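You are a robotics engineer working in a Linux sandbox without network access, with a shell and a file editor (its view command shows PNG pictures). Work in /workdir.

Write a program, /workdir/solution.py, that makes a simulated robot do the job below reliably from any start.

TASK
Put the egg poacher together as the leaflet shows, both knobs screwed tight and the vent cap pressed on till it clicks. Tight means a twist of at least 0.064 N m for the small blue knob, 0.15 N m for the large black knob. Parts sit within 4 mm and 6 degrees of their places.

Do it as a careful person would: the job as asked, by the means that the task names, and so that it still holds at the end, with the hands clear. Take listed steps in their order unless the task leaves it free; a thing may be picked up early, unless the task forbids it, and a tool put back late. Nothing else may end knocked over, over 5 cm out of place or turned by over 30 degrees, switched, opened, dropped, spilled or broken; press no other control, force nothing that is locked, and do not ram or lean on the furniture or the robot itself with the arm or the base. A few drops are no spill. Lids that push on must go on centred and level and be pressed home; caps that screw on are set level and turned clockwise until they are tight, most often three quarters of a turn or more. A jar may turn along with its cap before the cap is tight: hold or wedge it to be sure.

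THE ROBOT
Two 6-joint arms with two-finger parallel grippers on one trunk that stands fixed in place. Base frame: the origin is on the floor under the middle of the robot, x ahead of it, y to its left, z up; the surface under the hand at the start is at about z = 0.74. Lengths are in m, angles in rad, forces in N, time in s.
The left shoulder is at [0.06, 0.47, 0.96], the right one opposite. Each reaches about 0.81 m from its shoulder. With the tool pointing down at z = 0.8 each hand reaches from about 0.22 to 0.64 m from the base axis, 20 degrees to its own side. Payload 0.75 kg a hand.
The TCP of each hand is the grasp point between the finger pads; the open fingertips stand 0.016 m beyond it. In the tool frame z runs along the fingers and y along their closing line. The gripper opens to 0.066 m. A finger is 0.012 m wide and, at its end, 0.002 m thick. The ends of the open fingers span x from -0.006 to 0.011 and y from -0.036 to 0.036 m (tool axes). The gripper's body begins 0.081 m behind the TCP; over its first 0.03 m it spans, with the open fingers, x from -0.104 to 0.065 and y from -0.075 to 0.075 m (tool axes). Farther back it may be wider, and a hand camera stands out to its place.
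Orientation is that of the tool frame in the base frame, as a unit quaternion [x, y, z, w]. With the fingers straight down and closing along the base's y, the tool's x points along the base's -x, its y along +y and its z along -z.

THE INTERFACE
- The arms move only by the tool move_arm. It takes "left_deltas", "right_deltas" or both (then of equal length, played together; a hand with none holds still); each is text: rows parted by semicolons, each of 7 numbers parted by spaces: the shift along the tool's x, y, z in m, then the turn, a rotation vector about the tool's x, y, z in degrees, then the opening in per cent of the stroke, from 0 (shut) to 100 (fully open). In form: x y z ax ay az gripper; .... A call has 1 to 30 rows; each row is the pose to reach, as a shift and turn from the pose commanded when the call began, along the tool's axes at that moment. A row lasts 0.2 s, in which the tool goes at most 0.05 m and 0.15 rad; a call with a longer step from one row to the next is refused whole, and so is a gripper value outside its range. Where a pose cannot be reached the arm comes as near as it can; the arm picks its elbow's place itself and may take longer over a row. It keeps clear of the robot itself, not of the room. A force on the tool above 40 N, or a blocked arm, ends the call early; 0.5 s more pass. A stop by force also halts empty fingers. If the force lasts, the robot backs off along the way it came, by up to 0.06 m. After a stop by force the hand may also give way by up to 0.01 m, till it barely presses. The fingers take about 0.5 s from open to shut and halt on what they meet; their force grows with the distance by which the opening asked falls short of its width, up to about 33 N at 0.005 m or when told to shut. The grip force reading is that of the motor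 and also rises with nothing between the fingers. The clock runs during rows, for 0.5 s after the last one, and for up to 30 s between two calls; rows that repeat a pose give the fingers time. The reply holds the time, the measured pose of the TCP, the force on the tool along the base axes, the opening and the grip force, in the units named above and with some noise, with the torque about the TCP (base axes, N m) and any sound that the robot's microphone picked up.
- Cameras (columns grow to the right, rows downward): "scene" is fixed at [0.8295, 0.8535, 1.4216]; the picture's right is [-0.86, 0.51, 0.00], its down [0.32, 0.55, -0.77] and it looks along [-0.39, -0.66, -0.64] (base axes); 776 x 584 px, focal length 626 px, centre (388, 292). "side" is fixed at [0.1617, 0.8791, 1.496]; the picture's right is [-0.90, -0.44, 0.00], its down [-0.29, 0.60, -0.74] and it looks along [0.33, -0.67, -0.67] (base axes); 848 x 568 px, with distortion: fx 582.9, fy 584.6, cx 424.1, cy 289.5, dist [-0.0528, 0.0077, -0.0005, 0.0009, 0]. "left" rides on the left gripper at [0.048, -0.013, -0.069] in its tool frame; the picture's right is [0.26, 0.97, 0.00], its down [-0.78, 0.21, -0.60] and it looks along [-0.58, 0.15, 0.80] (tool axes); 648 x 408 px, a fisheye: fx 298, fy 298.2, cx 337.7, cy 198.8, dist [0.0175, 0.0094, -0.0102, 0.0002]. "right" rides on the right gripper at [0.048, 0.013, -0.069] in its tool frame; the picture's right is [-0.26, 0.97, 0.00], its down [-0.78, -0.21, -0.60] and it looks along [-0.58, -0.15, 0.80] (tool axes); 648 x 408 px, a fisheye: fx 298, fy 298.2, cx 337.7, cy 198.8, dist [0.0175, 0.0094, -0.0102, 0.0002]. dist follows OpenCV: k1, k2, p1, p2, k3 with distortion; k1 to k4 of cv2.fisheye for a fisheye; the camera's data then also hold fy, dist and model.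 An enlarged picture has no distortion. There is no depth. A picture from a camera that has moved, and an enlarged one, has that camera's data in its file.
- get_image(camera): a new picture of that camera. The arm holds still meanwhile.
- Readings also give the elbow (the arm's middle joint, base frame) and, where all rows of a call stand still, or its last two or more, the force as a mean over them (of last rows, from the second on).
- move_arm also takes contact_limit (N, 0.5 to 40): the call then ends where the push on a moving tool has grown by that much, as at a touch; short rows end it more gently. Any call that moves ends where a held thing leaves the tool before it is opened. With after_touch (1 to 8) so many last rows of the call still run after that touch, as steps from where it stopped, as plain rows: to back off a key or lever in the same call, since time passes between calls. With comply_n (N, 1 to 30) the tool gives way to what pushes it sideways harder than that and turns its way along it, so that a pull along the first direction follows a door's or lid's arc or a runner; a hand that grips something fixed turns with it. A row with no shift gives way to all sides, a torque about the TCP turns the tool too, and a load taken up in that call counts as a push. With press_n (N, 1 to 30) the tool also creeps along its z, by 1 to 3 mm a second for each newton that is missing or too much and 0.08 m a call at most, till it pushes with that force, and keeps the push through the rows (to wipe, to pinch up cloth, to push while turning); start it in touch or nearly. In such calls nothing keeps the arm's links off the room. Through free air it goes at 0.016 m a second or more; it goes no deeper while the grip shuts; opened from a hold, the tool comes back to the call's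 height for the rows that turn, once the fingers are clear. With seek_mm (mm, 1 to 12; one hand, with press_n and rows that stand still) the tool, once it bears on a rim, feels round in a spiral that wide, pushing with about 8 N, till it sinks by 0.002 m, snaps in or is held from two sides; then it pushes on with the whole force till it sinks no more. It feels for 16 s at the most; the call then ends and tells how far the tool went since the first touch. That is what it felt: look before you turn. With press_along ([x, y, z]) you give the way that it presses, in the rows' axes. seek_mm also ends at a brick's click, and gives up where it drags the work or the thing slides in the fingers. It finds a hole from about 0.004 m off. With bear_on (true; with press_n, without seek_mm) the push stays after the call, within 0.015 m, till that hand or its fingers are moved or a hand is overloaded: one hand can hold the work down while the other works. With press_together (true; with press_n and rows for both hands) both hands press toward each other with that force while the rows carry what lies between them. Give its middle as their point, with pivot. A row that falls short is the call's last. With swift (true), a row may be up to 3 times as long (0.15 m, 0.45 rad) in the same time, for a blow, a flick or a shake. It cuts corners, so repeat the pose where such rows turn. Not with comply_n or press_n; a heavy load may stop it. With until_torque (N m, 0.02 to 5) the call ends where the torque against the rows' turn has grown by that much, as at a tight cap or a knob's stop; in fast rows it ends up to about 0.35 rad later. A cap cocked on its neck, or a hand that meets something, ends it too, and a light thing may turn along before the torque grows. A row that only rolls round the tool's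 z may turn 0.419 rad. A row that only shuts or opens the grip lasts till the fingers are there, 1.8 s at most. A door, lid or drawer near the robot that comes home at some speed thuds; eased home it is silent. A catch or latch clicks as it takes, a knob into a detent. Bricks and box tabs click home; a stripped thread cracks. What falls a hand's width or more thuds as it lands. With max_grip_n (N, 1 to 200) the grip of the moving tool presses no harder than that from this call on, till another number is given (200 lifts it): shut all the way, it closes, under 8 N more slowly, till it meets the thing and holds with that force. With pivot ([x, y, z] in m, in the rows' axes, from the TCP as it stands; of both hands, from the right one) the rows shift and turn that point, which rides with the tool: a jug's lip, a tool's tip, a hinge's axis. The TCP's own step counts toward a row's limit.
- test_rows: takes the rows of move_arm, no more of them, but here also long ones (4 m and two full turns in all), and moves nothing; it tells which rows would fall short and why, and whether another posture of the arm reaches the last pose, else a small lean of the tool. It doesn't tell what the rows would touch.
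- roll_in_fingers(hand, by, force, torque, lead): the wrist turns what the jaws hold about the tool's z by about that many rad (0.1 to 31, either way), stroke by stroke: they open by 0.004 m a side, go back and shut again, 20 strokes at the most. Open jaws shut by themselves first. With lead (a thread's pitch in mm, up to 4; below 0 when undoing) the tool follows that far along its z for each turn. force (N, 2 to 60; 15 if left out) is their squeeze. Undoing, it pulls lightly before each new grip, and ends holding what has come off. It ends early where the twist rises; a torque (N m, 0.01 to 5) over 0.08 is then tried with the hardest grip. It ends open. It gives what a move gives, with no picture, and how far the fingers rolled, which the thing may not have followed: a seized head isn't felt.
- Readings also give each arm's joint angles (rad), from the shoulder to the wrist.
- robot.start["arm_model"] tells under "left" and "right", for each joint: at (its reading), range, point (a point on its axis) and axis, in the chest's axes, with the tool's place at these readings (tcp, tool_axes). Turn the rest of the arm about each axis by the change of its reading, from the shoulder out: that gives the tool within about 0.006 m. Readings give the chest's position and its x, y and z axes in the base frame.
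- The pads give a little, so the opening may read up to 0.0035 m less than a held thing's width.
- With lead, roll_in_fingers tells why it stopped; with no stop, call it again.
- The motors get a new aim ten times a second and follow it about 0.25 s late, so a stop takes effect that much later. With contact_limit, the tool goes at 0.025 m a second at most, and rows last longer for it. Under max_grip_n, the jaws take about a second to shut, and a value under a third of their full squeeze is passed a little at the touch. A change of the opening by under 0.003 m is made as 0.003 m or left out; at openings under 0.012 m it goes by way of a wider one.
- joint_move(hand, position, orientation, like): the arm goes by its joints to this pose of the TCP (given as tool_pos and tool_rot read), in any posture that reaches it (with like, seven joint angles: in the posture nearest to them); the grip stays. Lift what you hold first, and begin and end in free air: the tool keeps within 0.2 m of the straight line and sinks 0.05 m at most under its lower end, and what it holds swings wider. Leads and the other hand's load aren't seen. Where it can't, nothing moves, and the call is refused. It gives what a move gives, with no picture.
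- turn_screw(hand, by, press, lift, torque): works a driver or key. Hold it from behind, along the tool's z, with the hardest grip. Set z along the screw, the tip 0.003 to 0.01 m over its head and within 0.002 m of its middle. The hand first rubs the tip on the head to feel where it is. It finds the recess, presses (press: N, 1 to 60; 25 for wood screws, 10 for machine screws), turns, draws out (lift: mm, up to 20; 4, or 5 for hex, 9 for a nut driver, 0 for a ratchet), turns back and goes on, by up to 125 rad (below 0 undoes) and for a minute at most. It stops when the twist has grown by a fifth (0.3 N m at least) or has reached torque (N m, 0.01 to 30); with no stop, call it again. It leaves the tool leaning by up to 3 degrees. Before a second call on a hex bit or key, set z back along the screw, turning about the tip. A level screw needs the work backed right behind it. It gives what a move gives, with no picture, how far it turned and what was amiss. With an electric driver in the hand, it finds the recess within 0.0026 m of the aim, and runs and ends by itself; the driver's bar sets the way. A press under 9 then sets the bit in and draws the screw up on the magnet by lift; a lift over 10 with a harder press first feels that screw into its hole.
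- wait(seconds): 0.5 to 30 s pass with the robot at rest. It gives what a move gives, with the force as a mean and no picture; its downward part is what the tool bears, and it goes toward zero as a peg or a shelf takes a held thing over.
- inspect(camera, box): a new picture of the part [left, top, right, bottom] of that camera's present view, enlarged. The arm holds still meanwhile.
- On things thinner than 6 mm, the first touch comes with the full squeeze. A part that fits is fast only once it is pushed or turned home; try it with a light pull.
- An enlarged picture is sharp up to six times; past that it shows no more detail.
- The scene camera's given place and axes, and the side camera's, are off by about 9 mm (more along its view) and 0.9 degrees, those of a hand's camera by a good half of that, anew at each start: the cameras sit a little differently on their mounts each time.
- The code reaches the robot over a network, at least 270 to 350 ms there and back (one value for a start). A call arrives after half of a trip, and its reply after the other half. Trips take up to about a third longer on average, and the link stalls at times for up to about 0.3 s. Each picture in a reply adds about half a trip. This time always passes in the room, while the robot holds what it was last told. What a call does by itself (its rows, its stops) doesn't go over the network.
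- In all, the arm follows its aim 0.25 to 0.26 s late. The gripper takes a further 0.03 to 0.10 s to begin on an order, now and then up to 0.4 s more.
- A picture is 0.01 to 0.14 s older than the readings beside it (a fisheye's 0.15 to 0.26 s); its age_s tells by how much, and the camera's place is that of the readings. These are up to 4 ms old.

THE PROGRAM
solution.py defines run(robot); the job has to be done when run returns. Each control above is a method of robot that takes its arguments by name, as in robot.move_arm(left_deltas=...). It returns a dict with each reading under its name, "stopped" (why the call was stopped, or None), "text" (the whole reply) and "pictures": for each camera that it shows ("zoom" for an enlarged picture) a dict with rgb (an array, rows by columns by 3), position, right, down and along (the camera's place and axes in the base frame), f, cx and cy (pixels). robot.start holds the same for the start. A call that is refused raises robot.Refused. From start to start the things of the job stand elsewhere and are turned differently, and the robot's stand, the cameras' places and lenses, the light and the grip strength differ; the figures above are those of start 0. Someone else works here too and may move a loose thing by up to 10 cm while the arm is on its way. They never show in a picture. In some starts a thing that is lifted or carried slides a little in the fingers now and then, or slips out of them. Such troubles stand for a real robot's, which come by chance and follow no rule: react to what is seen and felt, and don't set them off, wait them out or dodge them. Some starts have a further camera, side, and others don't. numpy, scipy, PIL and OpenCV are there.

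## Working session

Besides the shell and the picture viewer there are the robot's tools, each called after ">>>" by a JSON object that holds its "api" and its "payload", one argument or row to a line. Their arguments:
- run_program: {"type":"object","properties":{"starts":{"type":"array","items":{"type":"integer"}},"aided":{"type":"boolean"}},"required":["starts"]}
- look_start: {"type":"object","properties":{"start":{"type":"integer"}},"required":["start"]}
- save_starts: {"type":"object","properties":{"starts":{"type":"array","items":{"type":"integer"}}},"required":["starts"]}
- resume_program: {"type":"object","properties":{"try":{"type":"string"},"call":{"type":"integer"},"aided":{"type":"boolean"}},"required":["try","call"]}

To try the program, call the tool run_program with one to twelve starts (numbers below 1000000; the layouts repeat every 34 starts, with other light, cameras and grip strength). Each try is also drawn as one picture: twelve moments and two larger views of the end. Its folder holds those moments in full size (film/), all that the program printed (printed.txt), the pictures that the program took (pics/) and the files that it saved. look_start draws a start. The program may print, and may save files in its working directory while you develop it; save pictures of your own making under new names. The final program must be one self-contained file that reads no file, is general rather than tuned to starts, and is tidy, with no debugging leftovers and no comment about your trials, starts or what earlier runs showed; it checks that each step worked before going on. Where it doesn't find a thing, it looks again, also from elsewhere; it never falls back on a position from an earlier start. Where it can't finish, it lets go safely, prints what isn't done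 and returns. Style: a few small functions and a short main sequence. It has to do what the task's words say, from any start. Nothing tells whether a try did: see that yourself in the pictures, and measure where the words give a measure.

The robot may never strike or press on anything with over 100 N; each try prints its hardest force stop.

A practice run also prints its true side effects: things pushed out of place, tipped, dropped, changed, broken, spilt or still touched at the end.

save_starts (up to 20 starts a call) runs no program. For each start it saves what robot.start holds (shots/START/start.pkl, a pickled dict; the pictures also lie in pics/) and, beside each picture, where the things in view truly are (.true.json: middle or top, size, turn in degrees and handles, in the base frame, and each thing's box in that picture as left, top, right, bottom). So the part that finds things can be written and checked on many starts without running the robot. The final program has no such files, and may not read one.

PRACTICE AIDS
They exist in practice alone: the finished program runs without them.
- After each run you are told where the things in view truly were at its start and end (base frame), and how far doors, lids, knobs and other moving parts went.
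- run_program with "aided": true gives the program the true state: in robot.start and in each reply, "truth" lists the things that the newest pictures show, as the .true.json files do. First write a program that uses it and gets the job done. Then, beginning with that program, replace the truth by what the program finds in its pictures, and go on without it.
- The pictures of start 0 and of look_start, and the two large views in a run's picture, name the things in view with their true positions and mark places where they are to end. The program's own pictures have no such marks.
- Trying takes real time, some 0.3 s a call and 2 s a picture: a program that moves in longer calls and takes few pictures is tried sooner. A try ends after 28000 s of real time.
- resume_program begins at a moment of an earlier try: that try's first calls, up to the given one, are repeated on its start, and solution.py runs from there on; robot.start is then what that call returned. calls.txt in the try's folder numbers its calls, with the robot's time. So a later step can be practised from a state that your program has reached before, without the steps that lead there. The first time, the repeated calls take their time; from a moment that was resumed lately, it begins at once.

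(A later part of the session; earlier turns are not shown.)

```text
[364]   pressed q6 -166.6 lag 15.2 Tz 0.03 Fz 9 knob -25 base -51 pan -32 z 15.8
[365]   tighten q6 -164.8 lag 23.2 Tz 0.13 Fz 11 knob -27 base -51 pan -32 z 15.8
[366]   tighten q6 -162.7 lag 27.2 Tz 0.14 Fz 12 knob -29 base -52 pan -32 z 15.8
[367]   tighten q6 -161.6 lag 47.2 Tz 0.44 Fz 12 knob -30 base -52 pan -32 z 15.8
[368]   tighten q6 -158.8 lag 39.2 Tz 0.31 Fz 9 knob -30 base -52 pan -32 z 15.8
[369]   tighten q6 -156.4 lag 37.2 Tz 0.36 Fz 6 knob -30 base -52 pan -32 z 15.8
[370]   tighten q6 -154.2 lag 38.2 Tz 0.33 Fz 6 knob -30 base -52 pan -32 z 15.8
[371]   tighten q6 -151.9 lag 38.2 Tz 0.32 Fz 10 knob -30 base -52 pan -32 z 15.8
[372]   tighten q6 -149.5 lag 36.2 Tz 0.31 Fz 13 knob -30 base -52 pan -32 z 15.8
[373]   tighten q6 -147.4 lag 40.2 Tz 0.34 Fz 11 knob -30 base -52 pan -32 z 15.8
[374]   tighten q6 -145.2 lag 41.2 Tz 0.41 Fz 10 knob -30 base -52 pan -32 z 15.8
[375]   tighten q6 -143.2 lag 46.2 Tz 0.48 Fz 12 knob -30 base -52 pan -32 z 15.8
[376]   tighten q6 -140.8 lag 44.2 Tz 0.46 Fz 7 knob -32 base -54 pan -32 z 15.8
[377]   tighten q6 -138.6 lag 46.2 Tz 0.49 Fz 12 knob -32 base -55 pan -32 z 15.8
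[378]   tighten q6 -136.7 lag 53.2 Tz 0.44 Fz 10 knob -34 base -56 pan -32 z 15.8
[379]   tighten q6 -134.0 lag 46.2 Tz 0.42 Fz 10 knob -36 base -58 pan -32 z 15.8
[383]  sight r blue knob slack 3 False m 0.20 s 1.00 err [ 15.2  -2.5 -12. ] TILT 13 
Trying again, as the blue knob is not where it was.
[383] TROUBLE at persist>install>check_seated>must_see
[387]  sight l blue knob slack 130 False m 0.17 s 1.00 err [ 15.2  -2.5 -12. ] TILT 13 
[389]  sight l blue knob slack 130 False m 0.28 s 1.00 err [ 15.2  -2.5 -12. ] TILT 13 
[391]  sight l blue knob slack 130 False m 0.20 s 1.00 err [ 15.2  -2.5 -12. ] TILT 13 
[420] GAVE UP the blue knob is nowhere in sight

start 0: the program ran to its end; ended at 114 s after 61 calls; force stops 0; side effects: none; picture: runs/017_start0/film.png
truly, at the start (base frame, m): poacher pan middle [0.562, -0.054, 0.771], turned -44.0 degrees; cup carrier middle [0.522, 0.284, 0.751], turned -72.0 degrees; yellow poaching cup middle [0.301, 0.448, 0.764], turned -86.0 degrees; yellow poaching cup middle [0.438, 0.561, 0.764], turned -35.0 degrees; yellow poaching cup middle [0.598, 0.499, 0.764], turned 111.0 degrees; yellow poaching cup middle [0.662, 0.208, 0.764], turned 161.0 degrees; glass poacher lid middle [0.524, -0.227, 0.771], turned -130.0 degrees; black heat collar middle [0.298, -0.385, 0.744], turned -69.0 degrees; small blue knob middle [0.301, 0.312, 0.75], turned -117.0 degrees; large black knob middle [0.569, -0.46, 0.754], turned -161.0 degrees; red vent cap middle [0.736, -0.286, 0.748], turned 10.0 degrees
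truly, at the end (base frame, m): poacher pan middle [0.369, -0.01, 0.771], turned -37.0 degrees; cup carrier middle [0.522, 0.284, 0.751], turned -72.0 degrees; yellow poaching cup middle [0.301, 0.448, 0.764], turned -86.0 degrees; yellow poaching cup middle [0.438, 0.561, 0.764], turned -35.0 degrees; yellow poaching cup middle [0.598, 0.499, 0.764], turned 111.0 degrees; yellow poaching cup middle [0.662, 0.208, 0.764], turned 161.0 degrees; glass poacher lid middle [0.524, -0.227, 0.771], turned -130.0 degrees; black heat collar middle [0.298, -0.385, 0.744], turned -69.0 degrees; small blue knob middle [0.301, 0.312, 0.75], turned -117.0 degrees; large black knob middle [0.569, -0.46, 0.754], turned -161.0 degrees; red vent cap middle [0.736, -0.286, 0.748], turned 10.0 degrees
[0] layout 0
[0] mount True
[0] mount True
[29] checkpoint survey
[29]    carrier err [ 4.2  3.1 -0.1] yaw -0
[29]    cup err [4.7 3.  0.4] yaw 35
[29]    pan err [4.9 3.7 0.5] yaw -2
[29]    collar err [ 1.2 -2.7 -0.4]
[29]    cup err [4.5 3.1 0.6] yaw 0
[29]    cup err [5.3 3.3 0.1] yaw 5
[29]    vent cap err [ 0.3 -3.4 -0.1]
[29]    blue knob err [4.1 3.2 1.1]
[29]    black knob err [ 0.9 -2.6  0.5]
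[29]    lid err [ 0.7 -3.8 -0.7] yaw -0
[29]    cup err [4.2 2.4 0.8] yaw 86
[32]  sight l pan slack 130 True m 0.93 s 0.78 err [4.9 3.8 0.2] yaw -2 votes 3.66
[38]  sight l pan slack 60 True m 0.96 s 0.78 err [5.2 2.7 0.3] yaw -9 votes 0.00
[38] DRAGGED [317.9  35.2] err [5.2 2.7 0.3] yaw -9
[38] checkpoint dragged
[41]  sight r pan slack 50 True m 0.93 s 0.57 err [ 2.5 -2.6  0.7] yaw -9 votes 0.00
[43]  sight r pan slack 50 True m 0.91 s 0.54 err [ 2.1 -3.5  0.8] yaw -9 votes 0.00
[45]  sight r lid slack 130 True m 0.43 s 0.74 err [ 1.4 -3.  -1.1] yaw -102 
[47]  sight r lid slack 5 False m 0.30 s 0.66 err [ 1.4 -3.  -1.1] yaw -102 
Trying again, as the lid is not where it was.
[47] TROUBLE at persist>install>fetch>pick>must_see
[50]  sight r lid slack 130 True m 0.56 s 0.76 err [ 2.  -2.8 -1.2] yaw -0 
[52]  sight r pan slack 50 True m 0.93 s 0.56 err [ 2.6 -2.4  0.7] yaw -9 votes 0.08
[54]  sight r pan slack 50 True m 0.94 s 0.56 err [ 2.1 -3.   0.9] yaw -9 votes 0.08
[56]  sight r lid slack 130 True m 0.43 s 0.74 err [ 1.8 -3.2 -1.2] yaw -157 
[58]  sight r lid slack 5 False m 0.29 s 0.66 err [ 1.8 -3.2 -1.2] yaw -157 
Trying again, as the lid is not where it was.
[58] TROUBLE at persist>install>fetch>pick>must_see
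[61]  sight r lid slack 130 True m 0.58 s 0.76 err [ 2.3 -3.  -1.1] yaw -0 
[61] GAVE UP the lid could not be handled

start 2: the program ran to its end; ended at 200 s after 106 calls; force stops 0; side effects: none; picture: runs/017_start2/film.png
truly, at the start (base frame, m): poacher pan middle [0.628, -0.109, 0.771], turned -34.0 degrees; cup carrier middle [0.512, 0.183, 0.751], turned -83.0 degrees; yellow poaching cup middle [0.299, 0.255, 0.764], turned 87.0 degrees; yellow poaching cup middle [0.432, 0.349, 0.764], turned -102.0 degrees; yellow poaching cup middle [0.582, 0.429, 0.764], turned 87.0 degrees; yellow poaching cup middle [0.677, 0.111, 0.764], turned 175.0 degrees; glass poacher lid middle [0.503, -0.272, 0.771], turned -134.0 degrees; black heat collar middle [0.425, -0.58, 0.744], turned 102.0 degrees; small blue knob middle [0.345, 0.024, 0.75], turned -86.0 degrees; large black knob middle [0.544, -0.49, 0.754], turned 110.0 degrees; red vent cap middle [0.755, -0.508, 0.748], turned 153.0 degrees
truly, at the end (base frame, m): poacher pan middle [0.392, 0.0, 0.771], turned -26.0 degrees; cup carrier middle [0.512, 0.183, 0.751], turned -83.0 degrees; yellow poaching cup middle [0.299, 0.255, 0.764], turned 87.0 degrees; yellow poaching cup middle [0.432, 0.349, 0.764], turned -102.0 degrees; yellow poaching cup middle [0.582, 0.429, 0.764], turned 87.0 degrees; yellow poaching cup middle [0.677, 0.111, 0.764], turned 175.0 degrees; glass poacher lid middle [0.33, 0.03, 0.827], turned 100.0 degrees; black heat collar middle [0.425, -0.58, 0.744], turned 102.0 degrees; small blue knob middle [0.359, 0.179, 0.75], turned -73.0 degrees; large black knob middle [0.544, -0.49, 0.754], turned 110.0 degrees; red vent cap middle [0.755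, -0.508, 0.748], turned 153.0 degrees
0.71 change [-0.1 -1.  -0.2 -0.3  0.8  0. ] err [1.6 1.2 2.5]
[43] PICKED left blue knob lean 0
[45]  load l blue knob open 22.4 m 0.56 s 0.73 change [ 0.  -0.   0.1 -0.1  0.5  0. ] err [1.4 0.5 2.4] TILT 2
[50] SET ASIDE blue knob [360. 180.] err [1.  1.  0.5]
[53]  sight r pan slack 130 True m 0.87 s 0.83 err [-3.7 -1.2  0.6] yaw -1 votes 2.78
[59]  sight r pan slack 60 True m 0.92 s 0.80 err [-4.  -0.6  0.5] yaw -8 votes 0.14
[59] DRAGGED [320.1  30.4] err [-4.  -0.6  0.5] yaw -8
[59] checkpoint dragged
[61]  sight r pan slack 50 True m 0.80 s 0.62 err [-4.4 -0.7 -0.1] yaw -8 votes 0.37
[63]  sight r pan slack 50 True m 0.78 s 0.62 err [-5.1 -0.8 -0.1] yaw 123 votes 0.71
[65]  sight r lid slack 130 True m 0.48 s 0.78 err [-4.6 -0.2 -0.6] yaw -152 
[67]  sight r lid slack 5 False m 0.24 s 0.70 err [-4.6 -0.2 -0.6] yaw -152 
Trying again, as the lid is not where it was.
[67] TROUBLE at persist>install>fetch>pick>must_see
[70]  sight r lid slack 130 True m 0.60 s 0.80 err [-4.2 -0.2 -0.5] yaw -0 
[72]  sight r pan slack 50 True m 0.83 s 0.62 err [-4.6  0.1  0.5] yaw 123 votes 1.15
[74]  sight r pan slack 50 True m 0.69 s 0.62 err [-4.8 -0.5 -0.1] yaw 122 votes 1.66
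[76]  sight r lid slack 130 True m 0.60 s 0.80 err [-4.  -0.7 -1.1] yaw 0 
[78]  sight r lid slack 5 True m 0.31 s 0.64 err [-4.8 -0.  -1.3] yaw -0 
[80]  sight r lid slack 2 True m 0.38 s 0.62 err [-4.6  0.4 -1.3] yaw -0 
[85]  load r lid open 13.5 m 0.44 s 0.55 change [-1.4 -0.9 -0.  -0.5 -0.5  0.9] err [-4.8 -0.7 -1.7] yaw -1
[85] PICKED right lid lean 2
[87]  load r lid open 13.5 m 0.41 s 0.54 change [ 0.2  0.3 -0.3  0.2  0.  -0.3] err [-3.  -0.7 -1.8] yaw -1 TILT 2
[92]  load r lid open 13.5 m 0.33 s 0.55 change [-0.1 -0.3  0.  -0.2  0.1  0.5] err [-4.3 -1.6 -2.1] yaw -1
[96] OFFERED lid believed [ 1.8 -1.  14.9] TRUE off seat [ 1.8 -2.  16.5] tilt 1 yaw 124
[98]   ! the right tool went since the first touch: [0.003, -0.0066, -0.0027]
[98]  seek 5 8 believed [6.2 0.6 3.2] TRUE off seat [ 1.4 -0.9  4.5] tilt 0 yaw 126 F [-1.3 -1.8  7.2] the right tool went since the first touch: [0.003, -0.0066, -0.0027]
[98]  lowered believed [6.2 0.6 3.2] TRUE off seat [ 1.4 -0.9  4.5] tilt 0 yaw 126 F [-1.3 -1.8  7.2]
[102]  sight r lid slack 3 True m 0.49 s 0.80 err [-4.4 -1.   0.6] yaw -1 
Trying again, as the lid doesn't sit in its place.
[102] TROUBLE at persist>install>check_seated
[106]  sight l lid slack 130 True m 0.54 s 0.84 err [ 2.8 -0.4 -1.5] yaw -0 
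[106] GAVE UP the lid could not be handled

start 10: the program ran to its end; ended at 136 s after 77 calls; force stops 1, the hardest at 40 N; side effects: gr lid is still touched; picture: runs/017_start10/film.png
truly, at the start (base frame, m): poacher pan middle [0.369, -0.007, 0.771], turned -99.0 degrees; cup carrier middle [0.515, 0.325, 0.751], turned -70.0 degrees; yellow poaching cup middle [0.322, 0.437, 0.764], turned 179.0 degrees; yellow poaching cup middle [0.31, 0.268, 0.764], turned -140.0 degrees; yellow poaching cup middle [0.514, 0.555, 0.764], turned 24.0 degrees; yellow poaching cup middle [0.563, -0.005, 0.764], turned -22.0 degrees; glass poacher lid middle [0.658, -0.251, 0.771], turned -23.0 degrees; black heat collar middle [0.365, -0.398, 0.744], turned 130.0 degrees; small blue knob middle [0.587, 0.115, 0.75], turned -36.0 degrees; large black knob middle [0.31, -0.248, 0.754], turned 67.0 degrees; red vent cap middle [0.493, -0.356, 0.748], turned -161.0 degrees; egg poacher leaflet middle [0.791, 0.289, 0.873], turned -86.0 degrees
truly, at the end (base frame, m): poacher pan middle [0.31, -0.037, 0.771], turned -91.0 degrees; cup carrier middle [0.515, 0.325, 0.751], turned -70.0 degrees; yellow poaching cup middle [0.322, 0.437, 0.764], turned 179.0 degrees; yellow poaching cup middle [0.31, 0.268, 0.764], turned -140.0 degrees; yellow poaching cup middle [0.514, 0.555, 0.764], turned 24.0 degrees; yellow poaching cup middle [0.563, -0.005, 0.764], turned -22.0 degrees; glass poacher lid middle [0.605, -0.254, 0.784], turned -24.0 degrees; black heat collar middle [0.365, -0.398, 0.744], turned 130.0 degrees; small blue knob middle [0.587, 0.115, 0.75], turned -36.0 degrees; large black knob middle [0.31, -0.248, 0.754], turned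 67.0 degrees; red vent cap middle [0.493, -0.356, 0.748], turned -161.0 degrees
err [4.2 0.6 0.8] yaw -0
[29]    blue knob err [3.9 1.3 0.7]
[29]    pan err [3.5 0.8 1.5] yaw 0
[29]    lid err [4.8 2.  0.5] yaw 0
[32]  sight l pan slack 130 True m 0.91 s 0.73 err [3.8 1.  0.6] yaw -0 votes 0.92
[38]  sight l pan slack 60 True m 0.91 s 0.75 err [2.9 1.1 0.8] yaw -3 votes 0.18
[38] DRAGGED [314.1  34.6] err [2.9 1.1 0.8] yaw -3
[38] checkpoint dragged
[41]  sight r pan slack 50 True m 0.80 s 0.57 err [ 6.4 -2.2 -1.3] yaw -1 votes 1.11
[43]  sight r pan slack 50 True m 0.89 s 0.56 err [ 5.9 -2.  -0.8] yaw -1 votes 1.11
[45]  sight r lid slack 130 True m 0.37 s 0.72 err [ 6.1 -0.7  1.2] yaw -0 
[47]  sight r lid slack 5 True m 0.45 s 0.68 err [ 6.5 -1.3  0.2] yaw 0 
[49]  sight r lid slack 2 True m 0.36 s 0.51 err [ 6.8 -1.   0.3] yaw 0 
[56]  load r lid open 13.5 m 0.22 s 0.35 change [0. 0. 0. 0. 0. 0.] err [ 4.  -0.8  0.2] yaw 0
[56] PICKED right lid lean 14
[57]   ! stopped in row 6 (right hand): the held thing left the tool; the commanded pose is now the measured one
Trying again, as the right arm was stopped: stopped in row 6 (right hand): the held thing left the tool; the commanded pose is now the measured one.
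[57] TROUBLE at persist>install>offer>carry>travel>move>follow
[60]  sight r lid slack 130 True m 0.52 s 0.85 err [ 5.7 -0.   0.4] yaw -0 
[62]  sight r pan slack 50 True m 0.78 s 0.57 err [ 6.6 -2.5 -0.9] yaw -1 votes 2.08
[64]  sight r pan slack 50 True m 0.91 s 0.56 err [ 6.2 -2.7 -0.6] yaw -1 votes 2.08
[66]  sight r lid slack 130 True m 0.42 s 0.72 err [ 5.8 -0.4  1.6] yaw -0 
[68]  sight r lid slack 5 True m 0.38 s 0.68 err [ 5.9 -1.   0.6] yaw 0 
[70]  sight r lid slack 2 False m 0.30 s 0.49 err [ 5.9 -1.   0.6] yaw 0 
[75]  load r lid open 13.5 m 0.35 s 0.35 change [-2.8 -0.2  0.2 -0.3 -2.7  0. ] err [ 8.5 -0.7  1. ] yaw 0
[75] PICKED right lid lean 10
[76]   ! stopped in row 5 (right hand): the arm was blocked; the commanded pose is now the measured one
Trying again, as the right arm was stopped: stopped in row 5 (right hand): the arm was blocked; the commanded pose is now the measured one.
[76] TROUBLE at persist>install>offer>carry>travel>move>follow
[77]   ! stopped in row 4 (right hand): the force on the tool passed its limit at 40 N (the readings are from after the stop); the commanded pose is now the measured one
[77] GAVE UP the right arm was stopped: stopped in row 4 (right hand): the force on the tool passed its limit at 40 N (the readings are from after the stop); the commanded pose is now the measured one

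start 13: the program ran to its end; ended at 224 s after 116 calls; force stops 1, the hardest at 40 N; side effects: none; picture: runs/017_start13/film.png
truly, at the start (base frame, m): poacher pan middle [0.578, -0.059, 0.771], turned -34.0 degrees; cup carrier middle [0.5, 0.219, 0.751], turned -67.0 degrees; yellow poaching cup middle [0.435, 0.38, 0.764], turned 180.0 degrees; yellow poaching cup middle [0.363, 0.479, 0.764], turned 128.0 degrees; yellow poaching cup middle [0.468, 0.47, 0.764], turned 177.0 degrees; yellow poaching cup middle [0.668, 0.126, 0.764], turned -178.0 degrees; glass poacher lid middle [0.542, -0.268, 0.771], turned -139.0 degrees; black heat collar middle [0.751, -0.387, 0.744], turned 12.0 degrees; small blue knob middle [0.335, -0.199, 0.75], turned -79.0 degrees; large black knob middle [0.434, -0.48, 0.754], turned 0.0 degrees; red vent cap middle [0.694, -0.449, 0.748], turned -12.0 degrees
truly, at the end (base frame, m): poacher pan middle [0.376, -0.01, 0.771], turned -29.0 degrees; cup carrier middle [0.5, 0.219, 0.751], turned -67.0 degrees; yellow poaching cup middle [0.435, 0.38, 0.764], turned 180.0 degrees; yellow poaching cup middle [0.363, 0.479, 0.764], turned 128.0 degrees; yellow poaching cup middle [0.468, 0.47, 0.764], turned 177.0 degrees; yellow poaching cup middle [0.668, 0.126, 0.764], turned -178.0 degrees; glass poacher lid middle [0.549, -0.287, 0.771], turned -144.0 degrees; black heat collar middle [0.751, -0.387, 0.744], turned 12.0 degrees; small blue knob middle [0.335, -0.199, 0.75], turned -79.0 degrees; large black knob middle [0.434, -0.48, 0.754], turned 0.0 degrees; red vent cap middle [0.694, -0.449, 0.748], turned -12.0 degrees
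 open 13.5 m 0.41 s 0.34 change [ 0.8 -2.2  1.   0.1 -2.1  0.3] err [-5.7  3.1 -2.6] yaw -139
[60]  load r lid open 13.5 m 0.33 s 0.35 change [-2.1 -0.7  0.4  3.5  1.6  0. ] err [-6.9  2.4 -2.8] yaw -139 TILT 4
[63] OFFERED lid believed [ 0.1 -0.7 13.7] TRUE off seat [ 2.1  0.8 15.5] tilt 3 yaw 134
[66]   ! the right tool went since the first touch: [0.0063, -0.0083, -0.0001]
[66]  seek 5 8 believed [ 7.9 -5.9  5.7] TRUE off seat [4.1 1.8 7.5] tilt 3 yaw 134 F [-0.3  0.3  7.5] the right tool went since the first touch: [0.0063, -0.0083, -0.0001]
Trying again, as the lid doesn't go in.
[66] TROUBLE at persist>install>lower
[68]  load r lid open 13.5 m 0.25 s 0.36 change [0. 0. 0. 0. 0. 0.] err [-2.3  1.5 -0.8] yaw -138 TILT 3
[76]  sight r lid slack 130 True m 0.55 s 0.78 err [-3.3  1.6 -0.2] yaw 0 
[78]  sight r pan slack 50 True m 0.81 s 0.59 err [-3.   0.6 -0.9] yaw -5 votes 0.21
[80]  sight r pan slack 50 True m 0.66 s 0.57 err [-3.4  0.4 -1.1] yaw -5 votes 0.21
[82]  sight r lid slack 130 True m 0.38 s 0.76 err [-3.   1.2 -0.4] yaw -140 
[84]  sight r lid slack 5 True m 0.30 s 0.58 err [-3.7  1.  -1.1] yaw -137 
[86]  sight r lid slack 2 True m 0.35 s 0.44 err [-3.7  1.1 -0.2] yaw -137 
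[92]  load r lid open 13.5 m 0.28 s 0.36 change [0. 0. 0. 0. 0. 0.] err [-5.2  1.8  0.1] yaw -137
[92] PICKED right lid lean 2
[94]  load r lid open 13.5 m 0.45 s 0.32 change [-1.7  1.9 -2.2  4.  -1.   0. ] err [-0.6  1.9  0.5] yaw -137
[99]  load r lid open 13.5 m 0.41 s 0.33 change [-0.3  0.1 -0.2  0.2 -0.3 -0. ] err [0.5 1.9 0.3] yaw -137 TILT 4
[103] OFFERED lid believed [ 0.8 -1.8 12.7] TRUE off seat [-2.3 -1.2 11.5] tilt 4 yaw 130
[106]   ! the right tool went since the first touch: [-0.0008, 0.0008, 0.0002] stopped in row 3 (right hand): the force on the tool passed its limit at 40 N (the readings are from after the stop); the commanded
[106]  seek 5 8 believed [2.2 1.7 7.1] TRUE off seat [-0.3  0.8  4.5] tilt 0 yaw 130 F [ 1.3 -3.9  8.7] the right tool went since the first touch: [-0.0008, 0.0008, 0.0002] stopped in row 3 (right hand): the force on the tool passed its limit at 40 N (the readings are from after the stop); the commanded pose is now the measured one
Trying again, as the lid doesn't go in.
[106] TROUBLE at persist>install>lower
[108]  load r lid open 13.5 m 0.24 s 0.30 change [0. 0. 0. 0. 0. 0.] err [-5.1  8.2  3.8] yaw -135 TILT 4
[116]  sight r lid slack 130 True m 0.57 s 0.78 err [-3.4  2.4 -0. ] yaw 0 
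[116] GAVE UP the lid could not be handled

start 21: the program ran to its end; ended at 168 s after 99 calls; force stops 0; side effects: none; picture: runs/017_start21/film.png
truly, at the start (base frame, m): poacher pan middle [0.56, -0.276, 0.771], turned -32.0 degrees; cup carrier middle [0.515, 0.025, 0.751], turned -70.0 degrees; yellow poaching cup middle [0.323, 0.124, 0.764], turned -179.0 degrees; yellow poaching cup middle [0.459, 0.294, 0.764], turned -124.0 degrees; yellow poaching cup middle [0.728, 0.255, 0.764], turned -90.0 degrees; yellow poaching cup middle [0.665, -0.068, 0.764], turned -176.0 degrees; glass poacher lid middle [0.522, -0.445, 0.771], turned -150.0 degrees; black heat collar middle [0.387, -0.654, 0.744], turned -82.0 degrees; small blue knob middle [0.394, 0.182, 0.75], turned 86.0 degrees; large black knob middle [0.704, -0.697, 0.754], turned -36.0 degrees; red vent cap middle [0.257, -0.423, 0.748], turned -136.0 degrees
truly, at the end (base frame, m): poacher pan middle [0.372, -0.013, 0.771], turned -34.0 degrees; cup carrier middle [0.518, 0.15, 0.751], turned -61.0 degrees; yellow poaching cup middle [0.307, 0.213, 0.764], turned -172.0 degrees; yellow poaching cup middle [0.459, 0.294, 0.764], turned -124.0 degrees; yellow poaching cup middle [0.728, 0.255, 0.764], turned -90.0 degrees; yellow poaching cup middle [0.665, -0.068, 0.764], turned -176.0 degrees; glass poacher lid middle [0.522, -0.445, 0.771], turned -150.0 degrees; black heat collar middle [0.387, -0.654, 0.744], turned -82.0 degrees; small blue knob middle [0.394, 0.182, 0.75], turned 86.0 degrees; large black knob middle [0.704, -0.697, 0.754], turned -36.0 degrees; red vent cap middle [0.257, -0.423, 0.748], turned -136.0 degrees

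[29]    cup err [-4.8  3.1  0.4] yaw -7
[29]    vent cap err [ 4.9 -1.  -0.1]
[29]    black knob err [ 3.4 -0.9 -0.2]
[32]  sight l cup slack 130 True m 0.92 s 1.00 err [-10.5  -2.2  -1.2] yaw 1 votes 0.28
[34]  sight l cup slack 5 True m 0.89 s 0.98 err [-9.9 -1.3 -1.3] yaw 1 votes 0.28
[36]  sight l cup slack 2 True m 0.89 s 0.81 err [-10.   -1.8  -1.1] yaw 0 votes 0.28
[43]  load l cup open 2.9 m 0.84 s 0.65 change [ 0.8 -0.4  0.1 -0.  -0.2  0. ] err [-9.7 -2.1 -1. ] yaw 0
[43] PICKED left cup lean 1
[45]  load l cup open 2.9 m 0.81 s 0.67 change [-0.   0.1  0.3 -0.2 -0.   0. ] err [-8.5 -2.4 -1.8] yaw 0
[50] SET ASIDE cup [300. 210.] err [-7.  -3.   0.5] yaw 0
[52]  sight l carrier slack 130 True m 0.54 s 0.76 err [  1.3 -13.    9.4] yaw 1 
[54]  sight l carrier slack 5 True m 0.61 s 0.66 err [-9.3 -1.7 -0.5] yaw 0 
[56]  sight l carrier slack 2 True m 0.60 s 0.58 err [-9.5 -1.2  0.1] yaw 0 
[61]  load l carrier open 15.2 m 0.58 s 0.49 change [ 0.1 -0.1  0.2  0.2 -0.2  0.1] err [-9.9 -0.3  0.4] yaw 0
[61] PICKED left carrier lean 15
[63]  load l carrier open 15.2 m 0.54 s 0.49 change [-0.  0. -0.  0. -0. -0.] err [-8.7 -1.5 -0.3] yaw -0 TILT 2
[68] SET ASIDE carrier [510. 150.] err [-8.   0.   0.2] yaw 1
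[71]  sight r pan slack 130 True m 0.86 s 0.77 err [5.6 0.9 0.4] yaw -1 votes 1.71
[77]  sight r pan slack 60 True m 0.88 s 0.84 err [4.9 1.  0.4] yaw 1 votes 0.00
[77] DRAGGED [318.5  27.4] err [4.9 1.  0.4] yaw 1
[77] checkpoint dragged
[79]  sight r pan slack 50 True m 0.79 s 0.62 err [5.5 0.9 0. ] yaw 125 votes 0.25
[81]  sight r pan slack 50 True m 0.80 s 0.62 err [5.9 1.  0.3] yaw 124 votes 0.71
[83]  sight r lid slack 130 True m 0.43 s 0.77 err [ 4.4 -1.  -1.6] yaw -137 
[85]  sight r lid slack 5 False m 0.23 s 0.69 err [ 4.4 -1.  -1.6] yaw -137 
Trying again, as the lid is not where it was.
[85] TROUBLE at persist>install>fetch>pick>must_see
[88]  sight r lid slack 130 True m 0.59 s 0.78 err [ 5.1 -0.8 -1.4] yaw -0 
[90]  sight r pan slack 50 True m 0.80 s 0.62 err [5.9 1.5 0.2] yaw 124 votes 0.97
[92]  sight r pan slack 50 True m 0.73 s 0.61 err [6.1 1.2 0.4] yaw 124 votes 1.39
[94]  sight r lid slack 130 True m 0.38 s 0.76 err [ 4.8 -0.9 -1.4] yaw -139 
[96]  sight r lid slack 5 False m 0.23 s 0.65 err [ 4.8 -0.9 -1.4] yaw -139 
Trying again, as the lid is not where it was.
[96] TROUBLE at persist>install>fetch>pick>must_see
[99]  sight r lid slack 130 True m 0.55 s 0.78 err [ 5.3 -0.6 -1.3] yaw -0 
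[99] GAVE UP the lid could not be handled

start 32: the program ran to its end; ended at 147 s after 82 calls; force stops 0; side effects: none; picture: runs/017_start32/film.png
truly, at the start (base frame, m): poacher pan middle [0.578, 0.04, 0.771], turned -34.0 degrees; cup carrier middle [0.515, 0.325, 0.751], turned -70.0 degrees; yellow poaching cup middle [0.497, 0.558, 0.764], turned -8.0 degrees; yellow poaching cup middle [0.685, 0.592, 0.764], turned -132.0 degrees; yellow poaching cup middle [0.638, 0.45, 0.764], turned 158.0 degrees; yellow poaching cup middle [0.656, 0.225, 0.764], turned 174.0 degrees; glass poacher lid middle [0.47, -0.159, 0.771], turned -131.0 degrees; black heat collar middle [0.663, -0.397, 0.744], turned -82.0 degrees; small blue knob middle [0.313, 0.173, 0.75], turned -36.0 degrees; large black knob middle [0.399, -0.36, 0.754], turned 153.0 degrees; red vent cap middle [0.492, -0.436, 0.748], turned 141.0 degrees
truly, at the end (base frame, m): poacher pan middle [0.389, 0.004, 0.771], turned -25.0 degrees; cup carrier middle [0.515, 0.325, 0.751], turned -70.0 degrees; yellow poaching cup middle [0.497, 0.558, 0.764], turned -8.0 degrees; yellow poaching cup middle [0.685, 0.592, 0.764], turned -132.0 degrees; yellow poaching cup middle [0.638, 0.45, 0.764], turned 158.0 degrees; yellow poaching cup middle [0.656, 0.225, 0.764], turned 174.0 degrees; glass poacher lid middle [0.47, -0.159, 0.771], turned -131.0 degrees; black heat collar middle [0.663, -0.397, 0.744], turned -82.0 degrees; small blue knob middle [0.313, 0.173, 0.75], turned -36.0 degrees; large black knob middle [0.399, -0.36, 0.754], turned 153.0 degrees; red vent cap middle [0.492, -0.436, 0.748], turned 141.0 degrees
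[0] layout 32
[0] mount True
[0] mount True
[29] checkpoint survey
[29]    carrier err [-4.8 -2.2 -0.2] yaw -0
[29]    vent cap err [ 2.5 -0.8  0.8]
[29]    black knob err [ 2.  -1.9  0.1]
[29]    cup err [-3.9 -2.   0.9] yaw -158
[29]    blue knob err [-5.7 -1.3  0.3]
[29]    collar err [ 2.3 -2.6 -0.1]
[29]    cup err [-5.3 -1.7  0.8] yaw -9
[29]    pan err [-5.5 -1.  -0.1] yaw -1
[29]    cup err [-6.4 -1.3  0.6] yaw -174
[29]    cup err [-5.  -2.3  0.7] yaw -2
[29]    lid err [ 2.4 -2.5  0.4] yaw -1
[32]  sight l pan slack 130 True m 0.93 s 0.77 err [-5.2 -1.2 -0.5] yaw -1 votes 2.63
[38]  sight l pan slack 60 True m 0.91 s 0.80 err [-6.  -1.1 -0.5] yaw -10 votes 0.00
[38] DRAGGED [319.1  32.7] err [-6.  -1.1 -0.5] yaw -10
[38] checkpoint dragged
[41]  sight r pan slack 50 True m 0.83 s 0.67 err [ 3.6 -2.   0.1] yaw -10 votes 0.22
[43]  sight r pan slack 50 True m 0.78 s 0.62 err [ 1.9 -2.8 -0.4] yaw -10 votes 0.22
[45]  sight r lid slack 130 False m 0.49 s 0.76 err [ 2.4 -2.5  0.4] yaw -1 
Trying again, as the lid is not where it was.
[45] TROUBLE at persist>install>fetch>pick>must_see
[48]  sight r lid slack 130 False m 0.64 s 0.80 err [ 2.4 -2.5  0.4] yaw -1 
[50]  sight r lid slack 130 False m 0.41 s 0.80 err [ 2.4 -2.5  0.4] yaw -1 
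[52]  sight r lid slack 130 False m 0.59 s 0.80 err [ 2.4 -2.5  0.4] yaw -1 
[82] GAVE UP the lid is nowhere in sight
```

```bash
cd /workdir; ls; ls src dev runs | head -150; wc -l src/*.py
```

```text
dev
pics
runs
shots
solution.py
src
start0
dev:
__pycache__
arm0.py
build.sh
core.py
err1.pkl
err1.py
err2.py
fing1.py
geo1.py
geo2.py
harness.py
kin.py
layouts.py
mock.py
mockall.sh
mont.py
plot.py
rec.py
tv.py
vis0.py
x1.py
x2.py
x3.py
x4.py
x5.py
x6.py
x7.py

runs:
003_start8
004_start0
005_start0
006_start13
006_start2
006_start24
006_start8
007_start0
007_start1
008_start0
008_start1
009_start0
009_start1
009_start10
009_start14
009_start17
009_start21
009_start23
009_start27
009_start3
009_start30
009_start33
009_start5
010_start0
010_start10
011_start0
012_start0
013_start0
014_start0
015_start0
016_start0
017_start0
017_start1
017_start10
017_start13
017_start16
017_start2
017_start21
017_start23
017_start27
017_start30
017_start32
017_start5

src:
a_head.py
b_vision.py
c_arm.py
d_bench.py
e_handling.py
f_task.py
  132 src/a_head.py
  276 src/b_vision.py
  289 src/c_arm.py
  193 src/d_bench.py
  182 src/e_handling.py
  239 src/f_task.py
 1311 total
```

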